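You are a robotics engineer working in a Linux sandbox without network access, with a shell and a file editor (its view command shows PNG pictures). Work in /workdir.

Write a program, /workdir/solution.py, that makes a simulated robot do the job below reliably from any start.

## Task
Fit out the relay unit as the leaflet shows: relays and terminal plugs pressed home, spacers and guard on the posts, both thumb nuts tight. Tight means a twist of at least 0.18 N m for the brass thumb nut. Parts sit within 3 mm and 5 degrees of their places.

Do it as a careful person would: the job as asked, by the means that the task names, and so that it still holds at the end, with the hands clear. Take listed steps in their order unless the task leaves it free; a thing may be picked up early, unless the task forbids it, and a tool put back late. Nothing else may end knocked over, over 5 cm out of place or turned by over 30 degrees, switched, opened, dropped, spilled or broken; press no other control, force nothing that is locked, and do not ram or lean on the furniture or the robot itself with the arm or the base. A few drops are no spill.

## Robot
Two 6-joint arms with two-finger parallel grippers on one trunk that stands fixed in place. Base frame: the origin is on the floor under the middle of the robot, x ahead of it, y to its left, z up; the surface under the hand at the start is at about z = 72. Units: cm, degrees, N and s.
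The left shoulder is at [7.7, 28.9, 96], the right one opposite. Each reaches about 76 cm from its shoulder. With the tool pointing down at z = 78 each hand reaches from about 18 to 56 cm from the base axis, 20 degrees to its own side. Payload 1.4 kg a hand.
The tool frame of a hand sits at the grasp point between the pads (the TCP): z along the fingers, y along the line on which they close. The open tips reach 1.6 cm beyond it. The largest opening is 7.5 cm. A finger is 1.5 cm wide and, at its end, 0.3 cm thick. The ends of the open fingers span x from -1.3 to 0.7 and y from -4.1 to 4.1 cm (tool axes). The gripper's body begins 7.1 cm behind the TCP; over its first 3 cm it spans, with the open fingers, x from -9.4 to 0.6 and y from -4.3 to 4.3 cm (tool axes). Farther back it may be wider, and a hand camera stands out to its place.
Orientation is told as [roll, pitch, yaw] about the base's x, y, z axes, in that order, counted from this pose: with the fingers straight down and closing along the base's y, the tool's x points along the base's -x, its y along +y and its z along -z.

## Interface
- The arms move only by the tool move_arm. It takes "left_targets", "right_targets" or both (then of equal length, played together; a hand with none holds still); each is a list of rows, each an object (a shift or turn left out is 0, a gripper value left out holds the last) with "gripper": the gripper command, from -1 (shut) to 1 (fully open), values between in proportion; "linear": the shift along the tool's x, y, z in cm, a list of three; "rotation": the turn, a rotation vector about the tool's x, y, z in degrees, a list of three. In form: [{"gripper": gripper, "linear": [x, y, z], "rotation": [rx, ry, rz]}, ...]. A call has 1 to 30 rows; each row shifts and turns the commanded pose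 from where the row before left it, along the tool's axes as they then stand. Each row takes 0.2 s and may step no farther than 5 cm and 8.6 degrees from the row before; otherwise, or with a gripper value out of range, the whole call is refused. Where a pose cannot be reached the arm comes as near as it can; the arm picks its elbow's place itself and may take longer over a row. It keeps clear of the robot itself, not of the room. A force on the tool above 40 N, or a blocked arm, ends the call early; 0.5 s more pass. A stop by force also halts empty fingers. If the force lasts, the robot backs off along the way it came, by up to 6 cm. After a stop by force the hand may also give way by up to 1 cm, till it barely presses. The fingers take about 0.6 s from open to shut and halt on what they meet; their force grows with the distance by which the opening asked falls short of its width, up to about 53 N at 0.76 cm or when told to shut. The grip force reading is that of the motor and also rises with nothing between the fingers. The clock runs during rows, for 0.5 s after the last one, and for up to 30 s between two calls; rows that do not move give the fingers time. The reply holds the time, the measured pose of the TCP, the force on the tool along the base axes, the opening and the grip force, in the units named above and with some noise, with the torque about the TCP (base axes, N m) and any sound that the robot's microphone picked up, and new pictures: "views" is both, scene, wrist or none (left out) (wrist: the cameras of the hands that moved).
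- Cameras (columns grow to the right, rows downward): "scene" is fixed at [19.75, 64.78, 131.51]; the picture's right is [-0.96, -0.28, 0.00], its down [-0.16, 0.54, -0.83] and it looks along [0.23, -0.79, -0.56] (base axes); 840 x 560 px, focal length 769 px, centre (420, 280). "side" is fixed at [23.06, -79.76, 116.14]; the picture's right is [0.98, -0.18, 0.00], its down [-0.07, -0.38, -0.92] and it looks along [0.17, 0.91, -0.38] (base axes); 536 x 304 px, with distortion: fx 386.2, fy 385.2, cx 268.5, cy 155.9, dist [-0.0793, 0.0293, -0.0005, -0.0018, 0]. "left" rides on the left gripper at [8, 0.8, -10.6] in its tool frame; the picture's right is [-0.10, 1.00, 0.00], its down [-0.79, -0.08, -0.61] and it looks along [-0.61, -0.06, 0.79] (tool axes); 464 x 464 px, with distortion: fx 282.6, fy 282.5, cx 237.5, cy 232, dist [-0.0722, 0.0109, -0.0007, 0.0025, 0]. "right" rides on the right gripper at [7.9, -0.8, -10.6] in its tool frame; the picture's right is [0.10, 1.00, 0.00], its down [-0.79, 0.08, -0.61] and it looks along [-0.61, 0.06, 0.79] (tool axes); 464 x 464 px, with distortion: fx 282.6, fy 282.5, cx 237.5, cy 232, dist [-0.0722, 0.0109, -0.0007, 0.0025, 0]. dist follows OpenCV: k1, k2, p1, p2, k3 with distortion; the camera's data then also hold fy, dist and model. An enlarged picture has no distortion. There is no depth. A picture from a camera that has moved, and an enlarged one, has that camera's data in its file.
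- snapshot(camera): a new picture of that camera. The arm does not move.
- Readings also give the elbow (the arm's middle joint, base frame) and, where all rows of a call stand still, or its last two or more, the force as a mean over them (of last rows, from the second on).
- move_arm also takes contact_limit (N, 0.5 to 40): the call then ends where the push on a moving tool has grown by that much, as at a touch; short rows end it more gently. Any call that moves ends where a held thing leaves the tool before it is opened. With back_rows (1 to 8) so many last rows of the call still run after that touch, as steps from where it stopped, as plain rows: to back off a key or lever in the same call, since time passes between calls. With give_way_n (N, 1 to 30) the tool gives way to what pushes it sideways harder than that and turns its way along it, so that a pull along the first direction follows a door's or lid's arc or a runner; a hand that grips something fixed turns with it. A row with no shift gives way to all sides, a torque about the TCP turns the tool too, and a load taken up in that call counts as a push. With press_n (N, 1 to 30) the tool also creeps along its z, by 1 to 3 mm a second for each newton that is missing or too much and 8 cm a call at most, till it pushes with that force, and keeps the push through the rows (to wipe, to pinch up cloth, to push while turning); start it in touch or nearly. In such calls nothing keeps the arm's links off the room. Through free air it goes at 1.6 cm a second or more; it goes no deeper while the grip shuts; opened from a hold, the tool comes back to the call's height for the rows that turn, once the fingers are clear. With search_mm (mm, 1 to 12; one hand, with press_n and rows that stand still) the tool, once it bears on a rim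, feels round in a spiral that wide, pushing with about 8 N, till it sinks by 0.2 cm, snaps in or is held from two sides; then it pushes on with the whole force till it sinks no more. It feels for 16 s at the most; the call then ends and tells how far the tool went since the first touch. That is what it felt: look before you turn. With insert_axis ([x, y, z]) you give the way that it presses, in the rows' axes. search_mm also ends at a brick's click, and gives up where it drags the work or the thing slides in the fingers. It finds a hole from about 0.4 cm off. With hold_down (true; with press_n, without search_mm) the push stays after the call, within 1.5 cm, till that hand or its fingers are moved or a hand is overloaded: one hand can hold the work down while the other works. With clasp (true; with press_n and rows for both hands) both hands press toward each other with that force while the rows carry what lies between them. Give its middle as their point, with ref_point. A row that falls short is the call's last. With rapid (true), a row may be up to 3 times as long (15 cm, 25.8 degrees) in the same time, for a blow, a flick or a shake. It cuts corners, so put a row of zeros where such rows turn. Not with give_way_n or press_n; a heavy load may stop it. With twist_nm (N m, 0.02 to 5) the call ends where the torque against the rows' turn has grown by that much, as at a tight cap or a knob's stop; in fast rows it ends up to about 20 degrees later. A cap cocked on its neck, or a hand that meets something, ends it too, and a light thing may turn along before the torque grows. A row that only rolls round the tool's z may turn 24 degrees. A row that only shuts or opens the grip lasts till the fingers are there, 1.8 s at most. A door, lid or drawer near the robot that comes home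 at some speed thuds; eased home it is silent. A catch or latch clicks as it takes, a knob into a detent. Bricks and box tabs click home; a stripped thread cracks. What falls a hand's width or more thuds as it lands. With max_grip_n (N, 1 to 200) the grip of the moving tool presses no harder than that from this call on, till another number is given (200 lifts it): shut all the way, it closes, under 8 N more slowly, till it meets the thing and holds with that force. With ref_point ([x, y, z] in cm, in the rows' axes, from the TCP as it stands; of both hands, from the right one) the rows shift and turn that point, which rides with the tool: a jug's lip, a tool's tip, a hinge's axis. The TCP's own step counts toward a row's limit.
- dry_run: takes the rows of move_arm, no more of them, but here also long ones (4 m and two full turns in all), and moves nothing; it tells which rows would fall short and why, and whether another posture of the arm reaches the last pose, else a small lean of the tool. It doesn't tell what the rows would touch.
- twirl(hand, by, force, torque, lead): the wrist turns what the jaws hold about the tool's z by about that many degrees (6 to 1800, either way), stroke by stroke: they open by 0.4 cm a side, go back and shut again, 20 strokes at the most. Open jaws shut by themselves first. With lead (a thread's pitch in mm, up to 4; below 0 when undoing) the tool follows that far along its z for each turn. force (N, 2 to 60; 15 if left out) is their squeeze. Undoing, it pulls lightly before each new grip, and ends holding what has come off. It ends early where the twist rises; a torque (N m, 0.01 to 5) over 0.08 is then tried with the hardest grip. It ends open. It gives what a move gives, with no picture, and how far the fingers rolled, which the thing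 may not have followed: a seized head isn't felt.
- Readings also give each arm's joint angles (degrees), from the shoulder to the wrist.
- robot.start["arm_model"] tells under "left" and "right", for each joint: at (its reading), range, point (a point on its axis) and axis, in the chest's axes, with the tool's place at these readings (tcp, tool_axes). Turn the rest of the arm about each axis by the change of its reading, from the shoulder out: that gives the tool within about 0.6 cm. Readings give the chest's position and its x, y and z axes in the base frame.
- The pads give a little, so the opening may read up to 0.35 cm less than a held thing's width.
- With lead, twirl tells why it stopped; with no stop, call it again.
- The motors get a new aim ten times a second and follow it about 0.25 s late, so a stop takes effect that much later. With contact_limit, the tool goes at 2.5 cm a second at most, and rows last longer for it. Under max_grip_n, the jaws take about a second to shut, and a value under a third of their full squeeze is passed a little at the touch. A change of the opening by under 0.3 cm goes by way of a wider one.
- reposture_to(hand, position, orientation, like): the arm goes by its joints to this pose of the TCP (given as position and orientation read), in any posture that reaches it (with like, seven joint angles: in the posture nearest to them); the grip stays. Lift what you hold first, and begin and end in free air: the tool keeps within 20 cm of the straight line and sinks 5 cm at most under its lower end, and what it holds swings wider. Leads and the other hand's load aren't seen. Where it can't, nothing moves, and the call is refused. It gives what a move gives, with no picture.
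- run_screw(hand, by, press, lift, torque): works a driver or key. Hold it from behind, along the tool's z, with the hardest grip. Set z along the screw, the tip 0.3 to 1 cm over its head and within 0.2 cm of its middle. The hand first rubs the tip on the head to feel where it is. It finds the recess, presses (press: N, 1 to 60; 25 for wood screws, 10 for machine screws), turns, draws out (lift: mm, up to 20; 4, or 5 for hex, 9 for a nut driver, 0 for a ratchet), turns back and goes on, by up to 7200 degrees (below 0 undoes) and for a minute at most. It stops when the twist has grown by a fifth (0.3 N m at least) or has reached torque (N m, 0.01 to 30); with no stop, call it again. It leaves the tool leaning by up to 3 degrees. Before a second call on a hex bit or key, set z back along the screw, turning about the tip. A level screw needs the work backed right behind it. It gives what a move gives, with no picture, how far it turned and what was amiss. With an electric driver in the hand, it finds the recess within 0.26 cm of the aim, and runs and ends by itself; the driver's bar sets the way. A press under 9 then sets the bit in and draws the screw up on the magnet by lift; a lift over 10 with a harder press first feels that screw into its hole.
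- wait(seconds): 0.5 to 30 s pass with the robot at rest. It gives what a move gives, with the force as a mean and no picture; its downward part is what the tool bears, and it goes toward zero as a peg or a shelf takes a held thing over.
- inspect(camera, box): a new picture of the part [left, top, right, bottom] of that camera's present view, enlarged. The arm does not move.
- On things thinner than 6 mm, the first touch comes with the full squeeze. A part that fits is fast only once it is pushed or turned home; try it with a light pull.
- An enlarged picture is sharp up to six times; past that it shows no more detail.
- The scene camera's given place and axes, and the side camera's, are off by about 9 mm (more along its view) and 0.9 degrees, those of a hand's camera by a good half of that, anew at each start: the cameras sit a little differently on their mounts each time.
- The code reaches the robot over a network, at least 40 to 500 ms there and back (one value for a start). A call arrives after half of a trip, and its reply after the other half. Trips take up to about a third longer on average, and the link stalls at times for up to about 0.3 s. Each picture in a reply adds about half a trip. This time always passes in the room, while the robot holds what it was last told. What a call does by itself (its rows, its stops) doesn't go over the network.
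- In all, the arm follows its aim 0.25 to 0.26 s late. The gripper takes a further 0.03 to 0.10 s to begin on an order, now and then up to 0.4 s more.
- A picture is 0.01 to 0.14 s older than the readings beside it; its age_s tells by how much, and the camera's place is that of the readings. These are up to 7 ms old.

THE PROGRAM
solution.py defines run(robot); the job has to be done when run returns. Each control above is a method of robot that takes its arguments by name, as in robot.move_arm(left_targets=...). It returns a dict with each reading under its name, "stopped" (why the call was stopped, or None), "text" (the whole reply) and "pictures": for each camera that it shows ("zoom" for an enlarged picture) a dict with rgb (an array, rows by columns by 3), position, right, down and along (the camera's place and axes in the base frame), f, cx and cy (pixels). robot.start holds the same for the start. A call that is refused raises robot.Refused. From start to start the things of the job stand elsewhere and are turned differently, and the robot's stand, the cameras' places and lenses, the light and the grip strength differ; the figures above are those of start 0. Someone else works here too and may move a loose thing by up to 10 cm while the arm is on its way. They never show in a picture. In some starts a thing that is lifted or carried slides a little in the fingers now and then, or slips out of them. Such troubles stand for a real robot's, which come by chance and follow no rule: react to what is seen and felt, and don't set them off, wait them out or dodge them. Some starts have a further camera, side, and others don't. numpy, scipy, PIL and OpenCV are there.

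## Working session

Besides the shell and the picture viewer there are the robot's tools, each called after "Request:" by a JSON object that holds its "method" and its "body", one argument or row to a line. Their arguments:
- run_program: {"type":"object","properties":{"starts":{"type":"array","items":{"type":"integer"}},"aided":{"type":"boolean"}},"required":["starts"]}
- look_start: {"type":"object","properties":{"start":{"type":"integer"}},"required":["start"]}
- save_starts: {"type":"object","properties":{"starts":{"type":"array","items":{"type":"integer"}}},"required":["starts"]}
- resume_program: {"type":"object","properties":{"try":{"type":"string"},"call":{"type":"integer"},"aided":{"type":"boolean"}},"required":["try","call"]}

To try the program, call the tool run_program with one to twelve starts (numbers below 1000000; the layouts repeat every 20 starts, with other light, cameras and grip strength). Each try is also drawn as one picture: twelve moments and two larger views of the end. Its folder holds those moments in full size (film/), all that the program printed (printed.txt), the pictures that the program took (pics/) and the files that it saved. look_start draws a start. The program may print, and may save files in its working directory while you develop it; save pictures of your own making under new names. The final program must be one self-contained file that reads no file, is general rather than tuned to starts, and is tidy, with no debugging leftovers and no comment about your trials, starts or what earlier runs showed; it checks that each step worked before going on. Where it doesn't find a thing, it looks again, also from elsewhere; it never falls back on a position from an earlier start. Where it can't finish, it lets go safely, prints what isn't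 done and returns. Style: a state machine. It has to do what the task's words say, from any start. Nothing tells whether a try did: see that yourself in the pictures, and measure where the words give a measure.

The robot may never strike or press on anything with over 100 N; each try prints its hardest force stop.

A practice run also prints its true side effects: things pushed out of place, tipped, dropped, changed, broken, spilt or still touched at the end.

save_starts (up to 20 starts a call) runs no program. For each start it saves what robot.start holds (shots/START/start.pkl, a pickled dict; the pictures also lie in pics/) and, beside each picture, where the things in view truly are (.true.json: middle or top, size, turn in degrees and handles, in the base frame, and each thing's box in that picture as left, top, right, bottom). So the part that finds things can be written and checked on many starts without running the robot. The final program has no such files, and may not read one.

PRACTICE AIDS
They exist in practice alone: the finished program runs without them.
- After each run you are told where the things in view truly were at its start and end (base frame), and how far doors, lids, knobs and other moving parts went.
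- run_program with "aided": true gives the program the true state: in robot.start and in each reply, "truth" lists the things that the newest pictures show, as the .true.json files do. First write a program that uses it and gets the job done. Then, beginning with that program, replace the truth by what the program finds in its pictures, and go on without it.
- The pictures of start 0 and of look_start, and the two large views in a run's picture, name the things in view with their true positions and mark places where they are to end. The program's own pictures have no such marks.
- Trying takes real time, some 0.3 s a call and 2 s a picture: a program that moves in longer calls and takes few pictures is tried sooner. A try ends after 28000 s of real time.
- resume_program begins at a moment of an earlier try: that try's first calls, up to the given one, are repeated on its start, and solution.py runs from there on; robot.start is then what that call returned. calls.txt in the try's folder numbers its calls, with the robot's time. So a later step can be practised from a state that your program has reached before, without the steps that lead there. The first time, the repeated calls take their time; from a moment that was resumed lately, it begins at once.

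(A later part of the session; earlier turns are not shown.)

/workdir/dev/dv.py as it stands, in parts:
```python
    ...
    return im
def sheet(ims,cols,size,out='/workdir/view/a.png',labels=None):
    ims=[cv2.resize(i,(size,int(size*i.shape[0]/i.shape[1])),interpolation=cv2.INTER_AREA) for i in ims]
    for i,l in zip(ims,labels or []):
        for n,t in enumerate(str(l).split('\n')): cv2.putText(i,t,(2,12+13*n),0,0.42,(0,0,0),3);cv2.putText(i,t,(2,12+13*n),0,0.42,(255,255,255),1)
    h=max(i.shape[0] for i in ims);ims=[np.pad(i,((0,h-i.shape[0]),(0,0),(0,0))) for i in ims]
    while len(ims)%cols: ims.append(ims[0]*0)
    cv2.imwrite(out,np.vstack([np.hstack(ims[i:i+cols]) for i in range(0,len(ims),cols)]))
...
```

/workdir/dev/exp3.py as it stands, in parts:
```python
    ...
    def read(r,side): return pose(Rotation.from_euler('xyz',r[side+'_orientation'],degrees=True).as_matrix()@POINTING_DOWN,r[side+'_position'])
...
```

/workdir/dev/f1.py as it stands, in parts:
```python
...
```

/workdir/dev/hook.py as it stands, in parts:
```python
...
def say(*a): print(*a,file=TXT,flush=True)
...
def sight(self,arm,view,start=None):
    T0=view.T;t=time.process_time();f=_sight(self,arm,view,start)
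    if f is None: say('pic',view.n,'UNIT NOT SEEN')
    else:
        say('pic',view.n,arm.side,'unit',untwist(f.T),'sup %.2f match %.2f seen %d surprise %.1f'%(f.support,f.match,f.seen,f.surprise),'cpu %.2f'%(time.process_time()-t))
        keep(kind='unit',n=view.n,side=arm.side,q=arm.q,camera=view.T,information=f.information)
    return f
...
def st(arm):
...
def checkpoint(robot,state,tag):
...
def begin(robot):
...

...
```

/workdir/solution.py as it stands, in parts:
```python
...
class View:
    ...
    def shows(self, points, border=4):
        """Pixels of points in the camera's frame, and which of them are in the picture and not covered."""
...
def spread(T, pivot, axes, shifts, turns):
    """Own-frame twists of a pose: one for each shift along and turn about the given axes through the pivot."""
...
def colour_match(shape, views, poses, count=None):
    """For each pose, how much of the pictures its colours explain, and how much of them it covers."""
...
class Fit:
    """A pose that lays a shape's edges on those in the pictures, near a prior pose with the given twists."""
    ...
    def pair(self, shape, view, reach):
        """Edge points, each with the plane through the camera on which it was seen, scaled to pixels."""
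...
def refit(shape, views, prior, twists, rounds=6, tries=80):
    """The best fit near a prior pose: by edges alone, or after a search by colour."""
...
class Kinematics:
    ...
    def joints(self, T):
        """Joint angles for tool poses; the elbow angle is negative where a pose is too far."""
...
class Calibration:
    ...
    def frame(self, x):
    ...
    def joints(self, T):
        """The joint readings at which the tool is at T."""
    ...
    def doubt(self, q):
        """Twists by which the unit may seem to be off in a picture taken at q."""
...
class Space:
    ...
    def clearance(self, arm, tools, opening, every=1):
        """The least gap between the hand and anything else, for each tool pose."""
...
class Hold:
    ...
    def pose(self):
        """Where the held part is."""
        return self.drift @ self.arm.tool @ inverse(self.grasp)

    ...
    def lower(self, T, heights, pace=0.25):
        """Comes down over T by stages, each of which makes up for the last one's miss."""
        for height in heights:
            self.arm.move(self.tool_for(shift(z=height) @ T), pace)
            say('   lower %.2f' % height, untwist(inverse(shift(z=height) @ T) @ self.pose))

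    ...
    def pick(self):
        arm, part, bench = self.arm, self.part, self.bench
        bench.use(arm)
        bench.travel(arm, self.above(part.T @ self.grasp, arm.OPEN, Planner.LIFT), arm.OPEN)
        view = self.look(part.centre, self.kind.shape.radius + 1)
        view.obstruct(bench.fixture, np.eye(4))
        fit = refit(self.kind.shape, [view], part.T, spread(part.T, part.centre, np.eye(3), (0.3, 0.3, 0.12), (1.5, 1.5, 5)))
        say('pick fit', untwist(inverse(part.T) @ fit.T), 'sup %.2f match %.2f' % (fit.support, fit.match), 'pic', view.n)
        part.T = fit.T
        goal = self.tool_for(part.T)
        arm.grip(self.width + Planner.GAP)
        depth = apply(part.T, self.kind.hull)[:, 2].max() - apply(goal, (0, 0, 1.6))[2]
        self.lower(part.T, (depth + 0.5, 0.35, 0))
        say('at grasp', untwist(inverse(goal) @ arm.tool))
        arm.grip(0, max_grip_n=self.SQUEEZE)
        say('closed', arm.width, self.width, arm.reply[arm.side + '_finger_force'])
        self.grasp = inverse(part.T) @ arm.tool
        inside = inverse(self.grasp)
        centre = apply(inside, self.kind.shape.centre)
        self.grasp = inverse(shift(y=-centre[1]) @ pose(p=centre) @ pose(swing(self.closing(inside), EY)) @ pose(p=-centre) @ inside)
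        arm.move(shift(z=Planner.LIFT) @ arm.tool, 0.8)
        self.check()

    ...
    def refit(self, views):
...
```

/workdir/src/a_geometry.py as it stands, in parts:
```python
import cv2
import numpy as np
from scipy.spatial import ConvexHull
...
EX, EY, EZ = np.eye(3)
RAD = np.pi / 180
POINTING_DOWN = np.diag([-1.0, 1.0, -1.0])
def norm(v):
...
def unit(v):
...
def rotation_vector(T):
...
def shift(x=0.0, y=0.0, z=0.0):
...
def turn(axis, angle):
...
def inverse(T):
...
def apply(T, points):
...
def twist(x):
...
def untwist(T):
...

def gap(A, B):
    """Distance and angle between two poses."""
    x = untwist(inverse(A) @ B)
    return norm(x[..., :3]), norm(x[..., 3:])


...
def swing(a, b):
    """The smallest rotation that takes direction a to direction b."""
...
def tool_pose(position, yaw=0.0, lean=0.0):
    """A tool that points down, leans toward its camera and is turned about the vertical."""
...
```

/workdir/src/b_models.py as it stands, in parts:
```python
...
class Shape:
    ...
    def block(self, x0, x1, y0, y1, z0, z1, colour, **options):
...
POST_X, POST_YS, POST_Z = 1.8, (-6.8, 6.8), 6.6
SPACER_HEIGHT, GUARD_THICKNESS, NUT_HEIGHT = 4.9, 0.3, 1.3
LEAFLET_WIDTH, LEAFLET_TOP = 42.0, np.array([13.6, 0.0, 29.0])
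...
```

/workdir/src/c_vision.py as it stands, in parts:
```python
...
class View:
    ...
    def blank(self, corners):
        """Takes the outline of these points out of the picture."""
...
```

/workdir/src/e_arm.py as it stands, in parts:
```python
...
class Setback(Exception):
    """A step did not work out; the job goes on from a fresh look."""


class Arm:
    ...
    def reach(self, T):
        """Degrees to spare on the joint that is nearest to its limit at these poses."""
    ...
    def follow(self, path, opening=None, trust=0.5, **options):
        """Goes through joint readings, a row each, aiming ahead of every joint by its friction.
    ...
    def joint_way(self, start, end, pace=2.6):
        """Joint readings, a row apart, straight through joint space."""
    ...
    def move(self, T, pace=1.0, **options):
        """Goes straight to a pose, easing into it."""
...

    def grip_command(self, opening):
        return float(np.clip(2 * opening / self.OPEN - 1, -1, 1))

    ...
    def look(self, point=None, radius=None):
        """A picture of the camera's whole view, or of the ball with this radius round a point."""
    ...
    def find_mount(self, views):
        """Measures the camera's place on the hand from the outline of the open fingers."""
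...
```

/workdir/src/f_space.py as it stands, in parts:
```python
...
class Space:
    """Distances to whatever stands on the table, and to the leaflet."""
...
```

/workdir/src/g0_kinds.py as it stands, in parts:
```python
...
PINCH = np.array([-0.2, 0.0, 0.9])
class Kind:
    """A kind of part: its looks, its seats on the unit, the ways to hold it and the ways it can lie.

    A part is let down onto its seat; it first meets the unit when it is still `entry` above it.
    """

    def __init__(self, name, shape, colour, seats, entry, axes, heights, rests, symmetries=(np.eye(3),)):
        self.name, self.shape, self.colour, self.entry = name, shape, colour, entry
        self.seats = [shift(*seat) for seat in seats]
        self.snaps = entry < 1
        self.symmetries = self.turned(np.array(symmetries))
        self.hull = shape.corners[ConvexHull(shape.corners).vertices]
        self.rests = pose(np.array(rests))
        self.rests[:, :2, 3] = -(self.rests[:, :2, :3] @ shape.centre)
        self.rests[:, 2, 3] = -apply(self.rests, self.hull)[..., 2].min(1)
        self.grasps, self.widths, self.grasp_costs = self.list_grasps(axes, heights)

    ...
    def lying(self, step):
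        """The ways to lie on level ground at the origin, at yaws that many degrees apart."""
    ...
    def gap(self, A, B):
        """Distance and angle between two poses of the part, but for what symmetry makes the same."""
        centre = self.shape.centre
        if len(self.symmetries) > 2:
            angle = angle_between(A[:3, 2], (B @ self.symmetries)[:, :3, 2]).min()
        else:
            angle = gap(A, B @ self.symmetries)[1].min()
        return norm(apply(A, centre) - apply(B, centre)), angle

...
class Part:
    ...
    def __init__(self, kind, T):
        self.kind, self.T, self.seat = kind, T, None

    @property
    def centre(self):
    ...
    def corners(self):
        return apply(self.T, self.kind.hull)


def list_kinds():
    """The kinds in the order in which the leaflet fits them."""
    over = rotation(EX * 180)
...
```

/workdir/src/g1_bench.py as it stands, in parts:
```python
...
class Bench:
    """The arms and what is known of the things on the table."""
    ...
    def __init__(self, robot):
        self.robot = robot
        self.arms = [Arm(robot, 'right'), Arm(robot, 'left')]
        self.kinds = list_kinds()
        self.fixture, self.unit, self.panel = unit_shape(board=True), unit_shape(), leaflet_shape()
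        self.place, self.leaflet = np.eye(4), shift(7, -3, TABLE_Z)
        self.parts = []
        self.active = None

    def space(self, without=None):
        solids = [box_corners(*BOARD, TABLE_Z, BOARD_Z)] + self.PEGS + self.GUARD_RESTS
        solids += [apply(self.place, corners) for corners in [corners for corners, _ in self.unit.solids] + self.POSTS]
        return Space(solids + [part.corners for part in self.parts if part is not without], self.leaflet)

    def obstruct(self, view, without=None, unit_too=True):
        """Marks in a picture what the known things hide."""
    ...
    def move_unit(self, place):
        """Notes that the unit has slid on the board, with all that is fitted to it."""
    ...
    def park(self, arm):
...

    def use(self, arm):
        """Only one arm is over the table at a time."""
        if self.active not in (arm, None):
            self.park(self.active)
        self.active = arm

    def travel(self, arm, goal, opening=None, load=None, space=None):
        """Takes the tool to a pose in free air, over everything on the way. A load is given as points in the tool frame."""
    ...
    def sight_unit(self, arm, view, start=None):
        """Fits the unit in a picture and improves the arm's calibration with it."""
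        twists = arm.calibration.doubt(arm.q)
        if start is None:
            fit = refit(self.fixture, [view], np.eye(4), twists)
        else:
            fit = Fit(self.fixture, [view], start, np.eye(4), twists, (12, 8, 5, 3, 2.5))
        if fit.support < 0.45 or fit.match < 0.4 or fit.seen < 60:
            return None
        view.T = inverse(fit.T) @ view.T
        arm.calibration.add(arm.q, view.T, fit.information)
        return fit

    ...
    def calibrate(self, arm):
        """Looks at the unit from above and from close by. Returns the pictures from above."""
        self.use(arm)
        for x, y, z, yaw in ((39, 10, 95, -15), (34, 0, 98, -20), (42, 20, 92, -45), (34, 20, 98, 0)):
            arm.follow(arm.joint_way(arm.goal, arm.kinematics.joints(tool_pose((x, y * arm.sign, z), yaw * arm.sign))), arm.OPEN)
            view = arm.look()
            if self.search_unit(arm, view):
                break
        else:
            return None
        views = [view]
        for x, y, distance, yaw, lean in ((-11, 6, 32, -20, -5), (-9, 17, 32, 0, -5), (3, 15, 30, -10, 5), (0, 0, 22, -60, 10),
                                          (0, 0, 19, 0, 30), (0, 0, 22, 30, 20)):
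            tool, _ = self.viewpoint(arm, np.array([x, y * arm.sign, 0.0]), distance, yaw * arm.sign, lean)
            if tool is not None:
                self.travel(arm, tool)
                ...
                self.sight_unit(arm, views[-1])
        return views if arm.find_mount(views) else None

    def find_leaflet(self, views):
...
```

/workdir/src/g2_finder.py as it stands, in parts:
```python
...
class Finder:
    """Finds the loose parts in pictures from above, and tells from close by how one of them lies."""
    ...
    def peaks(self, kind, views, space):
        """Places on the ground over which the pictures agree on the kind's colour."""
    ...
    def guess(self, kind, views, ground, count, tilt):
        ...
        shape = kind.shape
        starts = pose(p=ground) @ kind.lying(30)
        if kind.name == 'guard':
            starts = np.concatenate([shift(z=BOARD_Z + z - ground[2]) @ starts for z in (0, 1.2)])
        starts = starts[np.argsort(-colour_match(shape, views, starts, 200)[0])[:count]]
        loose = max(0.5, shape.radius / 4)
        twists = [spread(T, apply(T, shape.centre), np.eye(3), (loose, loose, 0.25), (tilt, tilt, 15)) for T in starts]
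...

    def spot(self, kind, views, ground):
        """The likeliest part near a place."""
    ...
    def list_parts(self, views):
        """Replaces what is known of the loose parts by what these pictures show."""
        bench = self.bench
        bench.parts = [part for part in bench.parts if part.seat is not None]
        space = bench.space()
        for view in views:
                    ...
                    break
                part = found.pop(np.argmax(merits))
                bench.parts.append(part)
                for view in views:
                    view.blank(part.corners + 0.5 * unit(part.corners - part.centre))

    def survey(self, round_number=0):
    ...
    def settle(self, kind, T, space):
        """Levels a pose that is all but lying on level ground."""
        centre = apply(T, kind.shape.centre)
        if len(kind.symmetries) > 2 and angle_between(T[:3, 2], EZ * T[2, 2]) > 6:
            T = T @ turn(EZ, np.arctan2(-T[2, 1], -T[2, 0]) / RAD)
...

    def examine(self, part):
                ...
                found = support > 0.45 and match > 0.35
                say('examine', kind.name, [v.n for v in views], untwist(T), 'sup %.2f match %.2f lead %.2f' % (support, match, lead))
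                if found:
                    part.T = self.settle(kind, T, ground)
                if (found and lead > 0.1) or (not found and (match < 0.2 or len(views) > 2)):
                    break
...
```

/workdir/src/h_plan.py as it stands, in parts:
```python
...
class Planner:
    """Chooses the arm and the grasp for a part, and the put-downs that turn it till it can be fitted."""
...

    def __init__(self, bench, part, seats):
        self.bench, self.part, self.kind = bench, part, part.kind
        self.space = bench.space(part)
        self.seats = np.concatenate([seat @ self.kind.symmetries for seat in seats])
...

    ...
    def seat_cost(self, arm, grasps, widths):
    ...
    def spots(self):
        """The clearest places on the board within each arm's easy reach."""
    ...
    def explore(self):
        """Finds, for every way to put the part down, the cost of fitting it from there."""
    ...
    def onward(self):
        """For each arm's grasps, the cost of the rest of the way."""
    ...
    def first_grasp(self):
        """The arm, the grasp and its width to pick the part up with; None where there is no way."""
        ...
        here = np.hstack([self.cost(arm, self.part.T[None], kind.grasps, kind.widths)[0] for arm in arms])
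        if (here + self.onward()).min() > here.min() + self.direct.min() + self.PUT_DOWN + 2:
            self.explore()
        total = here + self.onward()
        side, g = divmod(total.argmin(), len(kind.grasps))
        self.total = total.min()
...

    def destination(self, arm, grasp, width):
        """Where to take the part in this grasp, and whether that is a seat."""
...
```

```bash
cd /workdir; cat > src/i_hands.py <<'EOF'


# ------------------------------------------------------------ handling parts

class Handling:
    """One arm at work on one part. The drift is what the calibration is seen to be off by at the unit."""

    def __init__(self, bench, arm, part):
        self.bench, self.arm, self.part, self.kind = bench, arm, part, part.kind
        self.space = bench.space(part)
        self.drift = np.eye(4)

    def above(self, tool, opening, least, load=None):
        """A pose over a tool pose at which the hand and its load are well clear of everything."""
        poses = pose(p=np.outer(least + np.arange(0, 8, 0.5), EZ)) @ tool
        merit = np.minimum(self.space.clearance(self.arm, poses, opening), 1.2) + np.minimum(self.arm.reach(poses) - 2, 0)
        if load is not None:
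            merit += np.minimum(self.space.distance(apply(poses, load)).min(-1), 2.0)
        return poses[merit.argmax()]

    def see_unit(self, T):
        """Measures the drift, with the part at about T. Returns an enlarged picture of the part, placed by the unit."""
        arm, bench, shape = self.arm, self.bench, self.kind.shape
        centre = apply(inverse(self.drift) @ T, shape.centre)
        views = [arm.look(), arm.look(centre - 0.6 * EZ, shape.radius + 1.2)]
        cover = views[1].cover.copy()
        for view in views:
            view.T = self.drift @ view.T
            bench.obstruct(view, self.part, unit_too=False).obstruct(shape, T)
            view.T = inverse(self.drift) @ view.T
        twists = inverse_twists(bench.place) @ arm.calibration.doubt(arm.q) * 1.5
        fit = Fit(bench.unit, views, inverse(self.drift) @ bench.place, bench.place, twists, (10, 6, 4, 3, 2.5))
        if fit.support < 0.65:
            slid = refit(bench.unit, views, bench.place, np.diag([0.7, 0.7, 0.2, 0.4, 0.4, 4]), 8, 100)
            if slid.support > fit.support + 0.05:
                fit = slid
                if fit.support > 0.5 and (np.array(gap(fit.T, bench.place)) > (0.5, 1.5)).any():
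                    bench.move_unit(fit.T)
                    self.space = bench.space(self.part)
        say('  unit', apply(bench.place @ inverse(fit.T), centre) - centre, rotation_vector(fit.T), 'sup %.2f match %.2f seen %d' % (fit.support, fit.match, fit.seen), 'pic', views[0].n)
        if fit.support < 0.45:
            raise Setback('the unit is not seen where it stood', survey=True)
        self.drift = bench.place @ inverse(fit.T)
        views[1].T, views[1].cover = self.drift @ views[1].T, cover
        return bench.obstruct(views[1], self.part)

    def see_seated(self, seat, rise=0.0):
        """How high the part, let go, is seen over its seat; None where it is not seen there."""
        T = self.bench.place @ seat @ shift(z=rise)
        view = self.see_unit(T)
        seat = self.bench.place @ seat
        starts = seat @ shift(z=rise) @ turn(EZ, np.array([0.0, 10, 20] if self.kind.name == 'nut' else [0.0]))
        twists = np.diag([0.05, 0.05, 0.3, 0.7, 0.7, 10 if self.kind.round else 1])
        fit = max((Fit(self.kind.shape, [view], T, T, twists, (14, 8, 4, 3, 2.5)) for T in starts), key=lambda fit: fit.support)
        say('  seated', untwist(inverse(seat) @ fit.T), 'sup %.2f match %.2f' % (fit.support, fit.match), 'pic', view.n)
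        return (inverse(seat) @ fit.T)[2, 3] if fit.support > 0.4 and fit.match > 0.3 else None

    def withdraw(self):
        arm = self.arm
        arm.move(shift(z=1.5) @ arm.tool, 0.5)
        arm.move(self.above(arm.tool, arm.width, 1.0))


class Hold(Handling):
    """A part in the fingers, from the grasp to the release. The grasp is the tool's pose in the part's frame."""

    SQUEEZE = 30
    PECKS = 10

    def __init__(self, bench, arm, part, grasp, width):
        super().__init__(bench, arm, part)
        self.grasp = self.expected = grasp
        self.width, self.shut = width, False

    @property
    def pose(self):
        """Where the held part is."""
        return self.drift @ self.arm.tool @ inverse(self.grasp)

    @property
    def load(self):
        return apply(inverse(self.grasp), np.r_[self.kind.hull, self.kind.shape.spot[:150]])

    @property
    def holding(self):
        return self.shut and self.arm.width > 0.6

    def tool_for(self, T):
        return inverse(self.drift) @ T @ self.grasp

    def go(self, T, pace, **options):
        """Takes the part straight to a pose."""
        if not self.arm.move(self.tool_for(T), pace, **options):
            raise Setback('the hand was stopped with the ' + self.kind.name)
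        if self.shut and not self.holding:
            raise Setback('the %s slipped out' % self.kind.name)

    def lower(self, T, heights):
        """Comes down over T by stages, each of which makes up for the last one's miss."""
        for height in heights:
            goal = shift(z=height) @ T
            self.go(goal, 0.25 if gap(goal, self.pose)[0] < 1.6 else 0.7)

    # -- taking and leaving

    def pick(self):
        arm, part, bench, shape = self.arm, self.part, self.bench, self.kind.shape
        bench.use(arm)
        bench.travel(arm, self.above(part.T @ self.grasp, arm.OPEN, Planner.LIFT), arm.OPEN)
        view = bench.obstruct(arm.look(part.centre, shape.radius + 1), part)
        fit = refit(shape, [view], part.T, spread(part.T, part.centre, np.eye(3), (0.25, 0.25, 0.12), (1.5, 1.5, 4)))
        say('  pick fit', untwist(inverse(part.T) @ fit.T), 'sup %.2f match %.2f' % (fit.support, fit.match), 'pic', view.n)
        if fit.support < 0.4 or fit.match < 0.3:
            raise Setback('the %s is not seen where it was' % self.kind.name)
        part.T = fit.T
        goal = self.tool_for(part.T)
        arm.grip(self.width + Planner.GAP)
        self.lower(part.T, (part.corners[:, 2].max() - apply(goal, 1.6 * EZ)[2] + 0.5, 0.35, 0))
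        say('  at grasp', untwist(inverse(goal) @ arm.tool))
        if gap(goal, arm.tool)[0] > 0.4:
            raise Setback('the fingers did not get round the ' + self.kind.name)
        arm.grip(0, max_grip_n=self.SQUEEZE)
        say('  closed', arm.width, self.width)
        if not -0.45 < arm.width - self.width < 0.25:
            raise Setback('the fingers did not close on the ' + self.kind.name)
        self.shut = True
        self.grasp = self.expected = self.squared(inverse(arm.tool) @ part.T)
        self.go(self.above(arm.tool, self.width, 2.0, self.load) @ inverse(self.grasp), 0.7)
        self.see_part(bench.obstruct(arm.look(apply(self.pose, shape.centre), shape.radius + 1), part))

    def squared(self, inside):
        """The grasp once the pads have centred and squared a part that lay at this pose in the tool frame."""
        centre = apply(inside, self.kind.shape.centre)
        axes = self.kind.grasps[:, :3, 1] @ inside[:3, :3].T
        square = pose(swing(axes[axes[:, 1].argmax()], EY), centre * (1, 0, 1)) @ pose(p=-centre)
        return inverse(square @ inside)

    def see_part(self, view):
        """Measures the grasp, and notes where the part has slid in the fingers."""
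        tool = view.T @ inverse(self.arm.calibration.mount)
        T = tool @ inverse(self.expected)
        fit, slid = (refit(self.kind.shape, [view], T, spread(T, apply(tool, PINCH), tool[:3, :3], shifts, turns), rounds)
                     for shifts, turns, rounds in (((0.1, 0.06, 0.1), (0.7, 1.5, 0.7), 6), ((0.45, 0.1, 0.45), (2, 12, 2), 9)))
        say('  in hand', untwist(inverse(tool) @ fit.T @ self.expected), 'sup %.2f match %.2f' % (fit.support, fit.match), '| wide', untwist(inverse(tool) @ slid.T @ self.expected), 'sup %.2f match %.2f' % (slid.support, slid.match), 'pic', view.n)
        if slid.support > fit.support + 0.06 and slid.match > fit.match - 0.1:
            fit, self.expected = slid, inverse(slid.T) @ tool
        self.grasp = inverse(fit.T) @ tool
        if fit.support < 0.33 or fit.match < 0.2:
            raise Setback('the %s is not seen as it should sit in the fingers' % self.kind.name)

    def carry(self, T):
        """Takes the part to a pose over T, just clear of the work."""
        goal = self.above(self.tool_for(T), self.width, 1.0, self.load)
        self.bench.travel(self.arm, goal, load=self.load, space=self.space)

    def release(self):
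        arm = self.arm
        self.part.T = self.pose
        arm.relax()
        arm.grip(arm.width + Planner.GAP)
        self.shut = False
        self.withdraw()

    def put_down(self, T):
        """Sets the part down at T, or lets go as near over it as the hand can get."""
        self.carry(T)
        heights = np.arange(-0.3, 6, 0.1)
        room = self.space.clearance(self.arm, self.tool_for(pose(p=np.outer(heights + 0.3, EZ)) @ T), self.width)
        lowest = heights[np.minimum(room, 0.03).argmax()]
        self.lower(T, (lowest + 1.0, lowest + 0.55))
        self.go(shift(z=lowest) @ T, 0.15, trust=0)
        self.release()
        self.part.T[2, 3] = T[2, 3]

    # -- fitting

    def measure(self, seat):
        """How far the held part is beside its seat, and how high its highest corner is over its place."""
        self.see_part(self.see_unit(self.pose))
        offset = inverse(self.bench.place @ seat) @ self.pose
        say('  measured', untwist(offset))
        return offset[:2, 3], (apply(offset, self.kind.hull) - self.kind.hull)[:, 2].max()

    def push(self, seat, height, pace):
        """Aims at a height over the seat; where the part is held back, the soft arm presses on it."""
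        self.go(self.bench.place @ seat @ shift(z=height), pace, trust=0)
        say('  push %.2f' % height, untwist(inverse(self.bench.place @ seat) @ self.pose), st(self.arm))

    def engage(self, seat):
        """Brings pins and holes together, touching down where they most likely meet till they do."""
        bench, entry = self.bench, self.kind.entry
        self.carry(bench.place @ seat @ shift(z=entry + 0.5))
        self.measure(seat)
        self.lower(bench.place @ seat, [entry + 1.0])
        self.measure(seat)
        offsets = np.stack(np.meshgrid(*[np.linspace(-0.45, 0.45, 31)] * 2), -1)
        belief = (1 + (norm(offsets) / 0.2) ** 2) ** -3
        for _ in range(self.PECKS):
            best = offsets.reshape(-1, 2)[cv2.GaussianBlur(belief, (0, 0), 2.5).argmax()]
            aim = seat @ shift(*best)
            say(' peck', best)
            self.lower(bench.place @ aim, (entry + 0.7, entry + 0.45))
            self.measure(seat)
            if self.arm.reach(self.tool_for(bench.place @ aim)) < 1 or self.room(bench.place @ seat) < -0.02:
                raise Setback('the %s has slid too far in the fingers' % self.kind.name)
            self.lower(bench.place @ aim, [entry + 0.25])
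            self.push(aim, entry - 0.8, 0.1)
            beside, height = self.measure(seat)
            if self.kind.snaps and norm(beside) < 0.18:
                self.push(seat @ shift(*beside), -0.9, 0.2)
                beside, height = self.measure(seat)
            if height < entry - (0.2 if self.kind.snaps else 0.35) and norm(beside) < (0.18 if self.kind.snaps else 0.4):
                return seat @ shift(*beside)
            belief *= 1 - 0.85 * np.exp(-0.5 * (norm(offsets - beside) / 0.08) ** 2)
            self.go(shift(z=1.0) @ self.pose, 0.5)
        raise Setback('the %s did not go onto its seat' % self.kind.name)

    def room(self, T):
        return self.space.clearance(self.arm, self.tool_for(T), self.width)

    def press_home(self, seat, aim):
        """Presses harder step by step till the part snaps in."""
        for height in (-1.5, -2.1, -2.7, -3.3, -3.9):
            self.push(aim, height, 0.2)
            if 'snap' in self.arm.heard or 'click' in self.arm.heard:
                self.part.snapped = True
                break
        self.arm.relax()
        if self.measure(seat)[1] > 0.3 and not self.part.snapped:
            raise Setback('the %s did not go home' % self.kind.name)
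        self.part.snapped = True

    def slide_down(self, seat, aim):
        """Lowers the part along its post, as far as it goes."""
        for height in (-0.3, -1.0):
            self.push(aim, height + self.kind.stop, 0.3)
            if self.measure(seat)[1] < self.kind.stop + 0.3:
                return
        raise Setback('the %s did not go down its post' % self.kind.name)

    def insert(self, seat):
        """Fits the part and lets go. Tells whether it is then seen on its seat."""
        aim = self.engage(seat)
        if self.kind.snaps:
            self.press_home(seat, aim)
        else:
            self.slide_down(seat, aim)
        self.release()
        height = self.see_seated(seat, self.kind.stop)
        return height is not None and height < self.kind.stop + 0.3


class Screwing(Handling):
    """Turns a nut down its post stroke by stroke, and tightens it."""

    OPENING = 3.6
    STROKE = 120
    TORQUE = 0.36
    PITCH = 0.1

    def __init__(self, bench, part):
        super().__init__(bench, None, part)
        self.height = part.kind.stop
        self.arm, self.grasp, self.first, self.last = self.plan()
        self.angle, self.trim = self.first, np.zeros((2, 3))

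    def plan(self):
        """The arm, its grasp, and the first and last angle of a stroke."""
        seat, angles, options = self.bench.place @ self.part.seat, np.arange(-360, 360, 10.0), []
        for arm in self.bench.arms:
            for lean in (0, 5, 10, 15, 20, 25, 30, 35, -10, -20):
                grasp = tool_pose(1.2 * EZ, 0, lean) @ pose(p=-PINCH)
                tools = seat @ turn(EZ, angles) @ grasp
                room = np.minimum(arm.reach(tools), arm.reach(shift(z=3) @ tools))
                room[self.space.clearance(arm, tools, self.OPENING) < 0.03] = 0
                room[self.space.clearance(arm, shift(z=3) @ tools, self.OPENING) < 1.0] = 0
                room[1:][abs(np.diff(arm.calibration.joints(tools), axis=0)).max(1) > 40] = 0
                for steps in range(4, self.STROKE // 10 + 1, 2):
                    least = np.lib.stride_tricks.sliding_window_view(room, steps + 1).min(1)
                    k = least.argmax()
                    if least[k] > 2:
                        cost = 40 / steps + 8 / least[k] + abs(lean) / 20
                        options.append((cost, arm, grasp, angles[k + steps], angles[k]))
                        say('   option', arm.side, lean, angles[k + steps], angles[k], 'room %.1f cost %.2f' % (least[k], cost)) if steps == 12 else None
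        if not options:
            raise Setback('no hand can turn the nut')
        return min(options, key=lambda option: option[0])[1:]

    def tools(self, angles, height):
        """Tool poses round the post, trimmed by what the hand has missed it by at the two ends of a stroke."""
        share = ((self.first - np.asarray(angles)) / (self.first - self.last))[..., None]
        trim = pose(p=self.trim[0] * (1 - share) + self.trim[1] * share)
        return trim @ self.bench.place @ self.part.seat @ shift(z=height) @ turn(EZ, angles) @ self.grasp

    def swing_to(self, angle, height, step=7.0, **options):
        angles = np.linspace(self.angle, angle, int(abs(angle - self.angle) / step) + 2)[1:]
        arrived = self.arm.follow(self.arm.calibration.joints(self.tools(angles, height)), trust=0, **options)
        self.angle = angle if arrived else angle + (self.nut_pose()[1] - angle + 180) % 360 - 180
        return arrived

    def nut_pose(self):
        """Where the fingers would have the nut, from its seat, and at which angle."""
        offset = inverse(self.bench.place @ self.part.seat) @ self.drift @ self.arm.tool @ inverse(self.grasp)
        return offset[:3, 3], np.arctan2(offset[1, 0], offset[0, 0]) / RAD

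    def check(self, end):
        """With the fingers open at one end of the stroke, measures the nut's height and the hand's miss."""
        height = self.see_seated(self.part.seat, self.height)
        if height is not None:
            self.height = 0.3 * self.height + 0.7 * height
        miss = (self.bench.place @ self.part.seat)[:3, :3] @ (self.nut_pose()[0] - self.height * EZ)
        self.trim[end] = np.clip(self.trim[end] - 0.7 * miss, -1, 1)
        say('  check', end, 'height %.2f' % self.height, 'miss', miss, 'trim', self.trim[end])
        return height is not None, norm(miss)

    def come_in(self):
        """Brings the open fingers round the nut and tries a stroke without it."""
        arm, bench = self.arm, self.bench
        bench.use(arm)
        bench.travel(arm, self.above(self.tools(self.first, self.height), self.OPENING, 2.5), self.OPENING + 0.8)
        height = self.see_seated(self.part.seat, self.height)
        if height is None:
            height = self.see_seated(self.part.seat, 0.1)
        if height is None:
            self.part.seat = None
            raise Setback('the nut is not seen on its post')
        self.height, post = height, (bench.place @ self.part.seat)[:3, 3]
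        self.trim[:] = apply(inverse(self.drift), post) - post
        for rise in (1.5, 0.5, 0):
            arm.move(self.tools(self.first, self.height + rise), 0.4)
        self.swing_to(self.last, self.height)
        self.check(1)

    def go_back(self):
        self.swing_to(self.first, self.height)
        for _ in range(3):
            seen, miss = self.check(0)
            if miss < 0.2:
                return seen
            self.swing_to(self.first, self.height)
        raise Setback('the fingers do not get round the nut')

    def grip(self, force):
        self.arm.grip(0, max_grip_n=force)
        say('  gripped', self.arm.width)
        if not 2.1 < self.arm.width < 2.8:
            raise Setback('the fingers did not close on the nut')

    def torque(self):
        return self.arm.reply[self.arm.side + '_torque'][2]

    def run_down(self):
        """One stroke with a light grip. Tells whether the nut ran freely."""
        self.grip(30)
        press = 0.3 if self.height > self.kind.stop - 0.12 else 0.05
        free = self.swing_to(self.last, self.height - press, 7 if self.height > 0.15 else 4, twist_nm=0.2)
        say('  stroke', free, 'angle %.0f' % self.angle, self.nut_pose(), st(self.arm))
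        return free and self.torque() < 0.25

    def tighten(self):
        """One stroke in small steps with a hard grip. Tells whether the nut is tight."""
        self.grip(200)
        readings = [0.0] * 3
        while self.angle > self.last and np.mean(readings[-3:]) < self.TORQUE:
            if not self.swing_to(max(self.angle - (6 if readings[-1] < 0.2 else 2.5), self.last), self.height, 1.5):
                raise Setback('the hand was stopped at the nut')
            readings.append(self.torque())
        say('  tighten', np.array(readings), 'angle %.0f' % self.angle, self.nut_pose(), st(self.arm))
        return np.mean(readings[-3:]) >= self.TORQUE

    def let_go(self):
        self.arm.relax()
        self.angle += (self.nut_pose()[1] - self.angle + 180) % 360 - 180
        self.arm.grip(self.OPENING)

    def screw(self):
        self.come_in()
        free, unseen = True, 0
        for stroke in range(int(3 * self.kind.stop / self.PITCH * 360 / (self.first - self.last))):
            unseen = 0 if self.go_back() else unseen + 1
            if unseen > 3:
                raise Setback('the nut is not seen on its post')
            if free or self.height > 0.25:
                free, tight = self.run_down(), False
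            else:
                tight = self.tighten()
            self.let_go()
            if tight:
                self.withdraw()
                return
            if self.angle < self.last + 10 and stroke % 3 == 0:
                self.swing_to(self.last, self.height)
                self.check(1)
        raise Setback('the nut did not run down')
EOF
cat > src/j_job.py <<'EOF'


# ------------------------------------------------------------------- the job

State = enum.Enum('State', 'PREPARE SURVEY CHOOSE EXAMINE PICK MAKE_ROOM ROUTE PUT_DOWN INSERT SCREW RECOVER FINISH DONE')


class Job:
    """The state machine. Each state is the method of its name, and returns the next state."""

    SURVEYS = 4
    SETBACKS = 12
    PICKS = 14

    def __init__(self, robot):
        self.bench = Bench(robot)
        self.finder = Finder(self.bench)
        self.part = self.planner = self.hold = self.target = self.setback = None
        self.leads, self.in_the_way = [], False
        self.progress()

    def progress(self):
        """Each finished step gives the next one fresh patience."""
        self.surveys = self.setbacks = self.picks = 0

    def run(self):
        state = State.PREPARE
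        while state is not State.DONE:
            say('##', state.name, self.part and self.part.kind.name, 'clock %.0f' % max(arm.reply['clock'] for arm in self.bench.arms)) or mark(self, state)
            try:
                state = getattr(self, state.name.lower())()
            except (Setback, self.bench.robot.Refused) as setback:
                say('SETBACK', repr(setback))
                self.setback, self.setbacks = setback, self.setbacks + 1
                if state is State.FINISH:
                    break
                state = State.RECOVER if self.setbacks < self.SETBACKS else State.FINISH
        self.report()

    def free_seats(self, kind):
        taken = [part.seat[:3, 3] for part in self.bench.parts if part.seat is not None and part.kind is kind]
        return [seat for seat in kind.seats if all(norm(seat[:3, 3] - place) > 1 for place in taken)]

    def next_kind(self):
        return next((kind for kind in self.bench.kinds if self.free_seats(kind)), None)

    def loose(self):
        return [part for part in self.bench.parts if part.seat is None]

    def untightened(self):
        return [part for part in self.bench.parts if part.kind.name == 'nut' and part.seat is not None and not part.fast]

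    def seat(self, part, seat):
        part.seat, part.T = seat, self.bench.place @ seat
        self.progress()

    # -- states

    def prepare(self):
        bench, views = self.bench, []
        bench.park(bench.arms[1])
        for arm in bench.arms:
            views += bench.calibrate(arm)
        if not bench.find_leaflet(views):
            raise Setback('the leaflet is not seen')
        bench.ready = True
        self.finder.list_parts(views)
        return State.CHOOSE

    def survey(self):
        if self.surveys == self.SURVEYS:
            return State.FINISH
        views = self.finder.survey(self.surveys)
        self.surveys += 1
        self.bench.find_unit(views)
        self.leads = self.finder.leads(self.next_kind(), views) if self.next_kind() else []
        self.finder.list_parts(views)
        return State.CHOOSE

    def choose(self):
        self.in_the_way, self.hold = False, None
        if self.untightened():
            self.part = self.untightened()[0]
            return State.SCREW
        kind = self.next_kind()
        if kind is None:
            return State.FINISH
        parts = [part for part in self.loose() if part.kind is kind]
        if not parts and self.leads:
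            parts = [self.leads.pop(0)]
            self.bench.parts += parts
        if not parts:
            return State.SURVEY
        hand = (self.bench.active or self.bench.arms[0]).tool[:3, 3]
        self.part = min(parts, key=lambda part: norm(part.centre - hand) + 40 * part.troubles)
        return State.EXAMINE

    def examine(self):
        bench, part, kind = self.bench, self.part, self.part.kind
        if not self.finder.examine(part):
            bench.parts.remove(part)
            return State.CHOOSE if self.leads else State.SURVEY
        self.leads = []
        for seat in self.free_seats(kind):
            distance, angle = kind.gap(part.T, bench.place @ seat @ shift(z=kind.stop / 2))
            if distance < 0.4 + kind.stop / 2 and angle < 8 and (part.fast or not kind.snaps):
                self.seat(part, seat)
                return State.CHOOSE
        return State.PICK

    def pick(self):
        bench, part = self.bench, self.part
        self.picks += 1
        if self.picks > self.PICKS:
            return State.FINISH
        self.planner = Planner(bench, part, [bench.place @ seat for seat in self.free_seats(part.kind)], self.in_the_way)
        choice = self.planner.first_grasp()
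        if choice is None:
            return State.MAKE_ROOM
        say('  plan', choice[0].side, 'width %.1f total %.1f' % (choice[2], self.planner.total), 'tool', rotation_vector(part.T @ choice[1] @ pose(POINTING_DOWN)), 'at', part.centre)
        self.hold = Hold(bench, choice[0], part, *choice[1:])
        self.hold.pick()
        return State.ROUTE

    def make_room(self):
        """No grasp is clear: looks at the nearest neighbour, and if that does not help, moves it."""
        part = self.part
        part.troubles += 1
        near = [other for other in self.loose() if other is not part and norm(other.centre - part.centre) < 4 + other.kind.shape.radius + part.kind.shape.radius]
        if not near or self.in_the_way:
            return State.CHOOSE
        rough = [other for other in near if other.rough]
        for other in rough:
            if not self.finder.examine(other):
                self.bench.parts.remove(other)
        if not rough:
            self.part = min(near, key=lambda other: norm(other.centre - part.centre) + 3 * other.troubles)
            self.in_the_way = True
        return State.PICK

    def route(self):
        hold = self.hold
        self.target, seating = self.planner.destination(hold.arm, hold.grasp, hold.width)
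        say('  route', seating, untwist(self.target), 'tool', rotation_vector(self.target @ hold.grasp @ pose(POINTING_DOWN)))
        return State.INSERT if seating else State.PUT_DOWN

    def put_down(self):
        self.hold.put_down(self.target)
        self.hold = None
        return State.CHOOSE if self.in_the_way else State.EXAMINE

    def insert(self):
        seat = inverse(self.bench.place) @ self.target
        if not self.hold.insert(seat):
            return State.EXAMINE
        self.seat(self.part, seat)
        return State.CHOOSE

    def screw(self):
        Screwing(self.bench, self.part).screw()
        self.part.fast = True
        self.progress()
        return State.CHOOSE

    def recover(self):
        """Gets the hand clear, sets down what it holds, and looks again."""
        bench, hold = self.bench, self.hold
        if not bench.ready:
            return State.PREPARE
        if self.part:
            self.part.troubles += 1
        if hold and hold.holding and not self.part.fast:
            hold.withdraw()
            self.target = self.planner.parking(hold.arm, hold.grasp, hold.width)
            self.hold.put_down(self.target)
        elif hold and hold.shut and not hold.holding:
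            bench.parts.remove(self.part)
            self.hold = None
            bench.back_off()
            return State.SURVEY
        else:
            bench.back_off()
        self.hold = None
        return State.SURVEY if getattr(self.setback, 'survey', False) else State.CHOOSE

    def finish(self):
        bench, hold = self.bench, self.hold
        if hold and hold.holding and not self.part.fast:
            hold.withdraw()
            hold.put_down(self.planner.parking(hold.arm, hold.grasp, hold.width))
        bench.back_off()
        for arm in bench.arms:
            bench.park(arm)
        return State.DONE

    def report(self):
        missing = ['%d %s not fitted' % (len(self.free_seats(kind)), kind.name) for kind in self.bench.kinds if self.free_seats(kind)]
        missing += ['a nut is not tight' for _ in self.untightened()]
        print('Not done: ' + ', '.join(missing) if missing else 'The relay unit is fitted out.')


def run(robot):
    Job(robot).run()
EOF
python3 - <<'EOF'
import re
def sub(p,a,b,n=1):
    s=open(p).read();assert a in s,(p,a);open(p,'w').write(s.replace(a,b,n))
sub('src/i_hands.py','part.snapped','part.fast',9)
sub('src/a_geometry.py','import cv2\n','import enum\n\nimport cv2\n')
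sub('src/a_geometry.py','def gap(A, B):','''def inverse_twists(T):
    """The matrix that turns small twists in the outer frame into twists in the frame of T."""
    R = T[:3, :3].T
    return np.block([[R, R @ np.cross(T[:3, 3], np.eye(3)) * RAD], [np.zeros((3, 3)), R]])


def gap(A, B):''')
sub('src/e_arm.py','''    """A step did not work out; the job goes on from a fresh look."""
''','''    """A step did not work out; the job goes on from a fresh look at the part, or from a survey of the table."""

    def __init__(self, what, survey=False):
        super().__init__(what)
        self.survey = survey
''')
sub('src/e_arm.py','''    def grip_command(self''','''    def relax(self):
        """Takes the aim back to where the hand is, so that it presses on nothing."""
        self.follow(self.joint_way(self.goal, self.q, 0.7), trust=0)

    def grip_command(self''')
sub('src/g0_kinds.py','''        self.snaps = entry < 1
''','''        self.snaps, self.round = entry < 1, len(symmetries) > 2
        self.stop = THREAD if name == 'nut' else 0.0
''')
sub('src/g0_kinds.py','if len(self.symmetries) > 2:','if self.round:')
sub('src/g2_finder.py','if len(kind.symmetries) > 2 and','if kind.round and')
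sub('src/g0_kinds.py','''it first meets the unit when it is still `entry` above it.''','''it first meets the unit when it is still `entry` above it,
    and without being turned it comes to rest `stop` above it.''')
sub('src/b_models.py','SPACER_HEIGHT, GUARD_THICKNESS, NUT_HEIGHT = 4.9, 0.3, 1.3','SPACER_HEIGHT, GUARD_THICKNESS, NUT_HEIGHT, THREAD = 4.9, 0.3, 1.3, 0.67')
sub('src/g0_kinds.py','''        self.kind, self.T, self.seat = kind, T, None
''','''        self.kind, self.T, self.seat = kind, T, None
        self.rough, self.fast, self.troubles = True, False, 0
''')
sub('src/g0_kinds.py','''        return apply(self.T, self.kind.hull)
''','''        return apply(self.T, self.kind.hull)

    def outline(self, margin):
        return self.corners + margin * unit(self.corners - self.centre)
''')
sub('src/g1_bench.py','[part.corners for part in self.parts if part is not without]','[part.outline(0.5 * part.rough) for part in self.parts if part is not without]')
sub('src/g1_bench.py','''        self.active = None

    def space''','''        self.active, self.ready = None, False

    def space''')
sub('src/g1_bench.py','''    def use(self, arm):''','''    def back_off(self):
        """Loosens the working hand's grip and lifts it straight up."""
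        arm = self.active
        if arm:
            arm.relax()
            arm.grip(arm.width + 0.9)
            poses = pose(p=np.outer(np.arange(0, 8, 0.5), EZ)) @ arm.tool
            merit = np.minimum(self.space().clearance(arm, poses, arm.OPEN), 2.5) + np.minimum(arm.reach(poses), 0)
            arm.move(poses[merit.argmax()])

    def use(self, arm):''')
sub('src/g1_bench.py','''        else:
            return None
        views = [view]''','''        else:
            raise Setback('the unit is not seen')
        views = [view]''')
sub('src/g1_bench.py','''        return views if arm.find_mount(views) else None
''','''        if not arm.find_mount(views):
            raise Setback('the fingers are not seen')
        return views

    def find_unit(self, views):
        """Checks that the unit stands where it did, and looks for it all over the board where it does not."""
        def fit_at(T):
            fits = [refit(self.unit, [view], T, np.diag([0.5, 0.5, 0.2, 0.4, 0.4, 3]))
                    for view in views if view.shows(apply(inverse(view.T), T[:3, 3]), 60)[1]]
            return max(fits, key=lambda fit: fit.support, default=None)

        fit = fit_at(self.place)
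        if fit is None or fit.support < 0.5:
            grid = pose(p=[(x, y, 0) for x in np.arange(-14, 8, 1.5) for y in np.arange(-14, 15, 1.5)])
            grid = np.concatenate([grid @ turn(EZ, yaw) for yaw in range(-60, 61, 10)])
            fit = fit_at(grid[colour_match(self.unit, views, grid, 150)[0].argmax()])
        say('  find unit', fit and (untwist(fit.T), fit.support))
        if fit and fit.support > 0.5 and (np.array(gap(fit.T, self.place)) > (0.6, 2)).any():
            self.move_unit(fit.T)
''')
# finder
s=open('src/g2_finder.py').read()
s=s.replace('''        starts = pose(p=ground) @ kind.lying(30)
''','''        starts = np.concatenate([pose(p=ground + (x, y, 0)) @ kind.lying(30) for x in (-0.9, 0, 0.9) for y in (-0.9, 0, 0.9)])
''')
s=s.replace('''        starts = starts[np.argsort(-colour_match(shape, views, starts, 200)[0])[:count]]
''','''        merits = colour_match(shape, views, starts, 150)[0].reshape(-1, len(kind.lying(30)))
        starts = starts.reshape(*merits.shape, 4, 4)[merits.argmax(0), np.arange(merits.shape[1])]
        starts = starts[np.argsort(-merits.max(0))[:count]]
''')
s=s.replace('''        bench.parts = [part for part in bench.parts if part.seat is not None]
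        space = bench.space()''','''        known = [part for part in bench.parts if part.seat is None]
        bench.parts = [part for part in bench.parts if part.seat is not None]
        space = bench.space()''')
s=s.replace('''                bench.parts.append(part)
                for view in views:
                    view.blank(part.corners + 0.5 * unit(part.corners - part.centre))
''','''                part = next((old for old in known if old.kind is kind and not old.rough and old not in bench.parts
                             and norm(old.centre - part.centre) < 1), part)
                bench.parts.append(part)
                for view in views:
                    view.blank(part.outline(0.5))

    def leads(self, kind, views):
        """Places on the unit where a part that has dropped may lie."""
        bench, covers = self.bench, [view.cover.copy() for view in views]
        fitted = [part for part in bench.parts if part.seat is not None]
        space = bench.space()
        for view in views:
            view.obstruct(bench.panel, bench.leaflet)
            view.obstruct(bench.unit, bench.place)
            for part in fitted:
                view.obstruct(part.kind.shape, part.T)
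        places = [place for place in self.peaks(kind, views, space) if (abs(apply(inverse(bench.place), place)[:2]) < (8, 11)).all()]
        found = [self.spot(kind, views, place) for place in places[:10]]
        found = [part for part in found if all(norm(part.centre - other.centre) > 1.2 for other in fitted)]
        ranked = sorted(((self.merit(part, views), part) for part in found), key=lambda pair: -pair[0])
        say('leads', kind.name, ' '.join('%.2f %s' % (merit, part.centre.round(1)) for merit, part in ranked))
        for view, cover in zip(views, covers):
            view.cover = cover
        return [part for merit, part in ranked[:3] if merit > 0.05]
''')
s=s.replace('''                    part.T = self.settle(kind, T, ground)
''','''                    part.T, part.rough = self.settle(kind, T, ground), False
''')
open('src/g2_finder.py','w').write(s)
# planner
s=open('src/h_plan.py').read()
s=s.replace('''    def __init__(self, bench, part, seats):
        self.bench, self.part, self.kind = bench, part, part.kind
''','''    def __init__(self, bench, part, seats, aside=False):
        self.bench, self.part, self.kind, self.aside = bench, part, part.kind, aside
''')
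s=s.replace('''        if (here + self.onward()).min() > here.min() + self.direct.min() + self.PUT_DOWN + 2:
            self.explore()
        total = here + self.onward()
''','''        if self.aside or (here + self.onward()).min() >= here.min() + self.direct.min() + self.PUT_DOWN + 2:
            self.explore()
        total = here + (self.holding.min(0) + np.tile(kind.grasp_costs, 2) if self.aside else self.onward())
        total += np.random.default_rng(self.part.troubles).random(len(total)) * min(self.part.troubles, 3)
''')
a=s.index('    def destination')
s=s[:a]+'''    def parking_costs(self, arm, grasp, width):
        if self.values is None:
            self.explore()
        return self.cost(arm, self.stations, grasp[None], np.array([width]))[:, 0] + np.minimum(self.values, 100)

    def parking(self, arm, grasp, width):
        """The best way to put the part down in this grasp; failing any, it goes down as it is held."""
        costs = self.parking_costs(arm, grasp, width)
        if np.isfinite(costs.min()):
            return self.stations[costs.argmin()]
        held = pose(arm.tool[:3, :3] @ grasp[:3, :3].T)
        poses = pose(p=self.spots() - apply(held, self.kind.hull)[:, 2].min() * EZ) @ held
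        return poses[arm.reach(poses @ grasp).argmax()]

    def destination(self, arm, grasp, width):
        """Where to take the part in this grasp, and whether that is a seat."""
        costs = self.seat_cost(arm, grasp[None], np.array([width]))[:, 0]
        if self.aside or np.isinf(costs.min()) or (costs.min() > self.direct.min() + self.PUT_DOWN
                                                   and costs.min() > self.parking_costs(arm, grasp, width).min()):
            return self.parking(arm, grasp, width), False
        return self.seats[costs.argmin()], True
'''
open('src/h_plan.py','w').write(s)
EOF
cat > dev/build.py <<'EOF'
import glob,sys,os,re
os.chdir('/workdir')
src=''.join(open(f).read() for f in sorted(glob.glob('src/*.py')))
open('dev/core.py','w').write(src)
if 'final' in sys.argv:
    open('solution.py','w').write(re.sub(r'(?m)^ *say\(.*\n','',src))
elif len(sys.argv)>1:
    open('solution.py','w').write(src+''.join('\n\n'+open(f).read() for f in sys.argv[1:]))
EOF
cat > dev/main.py <<'EOF'
def mark(job,state):
    if state.name in('CHOOSE','SURVEY','INSERT','SCREW','RECOVER') and not os.environ.get('NOCP'): checkpoint(job.bench.robot,(job,state.name),state.name)
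def run(robot):
    import traceback
    try: Job(begin(robot)).run()
    except Exception: say(traceback.format_exc());raise
EOF
python3 dev/build.py dev/hook.py dev/main.py; cd dev; python3 - <<'EOF'
from dv import *
T=twist(np.array([3,2,1,10,20,30.]));x=np.array([.01,.02,-.01,.1,.2,-.3])
print(untwist(inverse(T)@twist(x)@T)*100,inverse_twists(T)@x*100)
EOF
python3 f1.py
```

```text
[2.54 -1.31 -0.71 26.84 4.97 -25.59] [2.55 -1.31 -0.71 26.84 4.97 -25.59]
100 leaflet True [-0.02 0.07 0.07] 0.8s 5.2s | 0.2 0.1 MISS guard [-11.20 -17.00 0.64] 1.1 0.2 0.1 0.3 0.1 0.2 0.2 0.2 0.2
101 leaflet True [-0.12 0.03 0.09] 0.7s 4.5s | 0.3 0.5 0.9 0.2 0.8 0.3 0.4 0.3 0.3 0.3 0.2
103 leaflet True [-0.04 -0.35 -0.21] 0.6s 4.4s | 0.5 0.2 MISS guard [-11.20 -17.00 0.64] 1.1 0.3 0.1 0.4 0.4 0.4 0.7 0.1 0.4
104 leaflet True [-0.00 0.03 0.35] 0.7s 4.4s | 0.2 0.2 MISS guard [-11.20 -17.00 0.64] 1.1 0.2 0.2 0.2 0.1 0.8 0.2 0.1 0.2
105 leaflet True [-0.03 0.14 0.11] 0.7s 5.2s | 0.1 0.1 0.3 0.3 0.3 MISS relay [8.70 10.40 0.14] 1.3 0.2 0.8 0.1 0.2 0.3
107 leaflet True [-0.03 0.11 0.11] 0.7s 4.9s | 0.4 0.2 0.1 0.2 0.1 0.1 0.1 0.2 0.2 0.1 0.2
108 leaflet True [0.08 -0.29 0.33] 0.3s 2.7s | 0.2 0.7 0.1 0.3 0.2 0.2 0.1 0.2 0.1 0.5 0.4
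109 leaflet True [0.03 -0.05 0.30] 0.7s 4.4s | 0.1 0.2 0.3 0.2 0.2 0.3 0.0 0.4 0.4 0.3 0.2
110 leaflet True [0.07 -0.40 0.54] 0.7s 4.5s | 0.1 0.1 0.1 0.2 0.2 0.3 0.1 0.7 0.1 0.2 0.2
111 leaflet True [-0.01 0.17 0.14] 0.6s 4.2s | 0.8 0.2 0.4 0.2 0.2 0.3 0.2 0.3 0.5 0.1 0.1
112 leaflet True [0.02 -0.29 0.30] 0.6s 4.8s | 0.1 0.3 0.6 0.3 0.1 0.2 0.3 0.5 0.3 0.3 0.2
114 leaflet True [0.09 0.21 0.05] 0.6s 4.5s | 0.1 0.1 0.5 0.3 0.1 0.2 0.2 0.5 0.3 0.3 0.2
```

```bash
cd /workdir; cat >> dev/hook.py <<'EOF'
Space.__getstate__=lambda s:{'z':zlib.compress(pickle.dumps(s.__dict__),1)}
Space.__setstate__=lambda s,d:s.__dict__.update(pickle.loads(zlib.decompress(d['z'])))
EOF
python3 dev/build.py dev/hook.py dev/main.py; df -h /workdir | tail -1
```

```text
/dev/vda        252G  2.9G   79G   4% /
```

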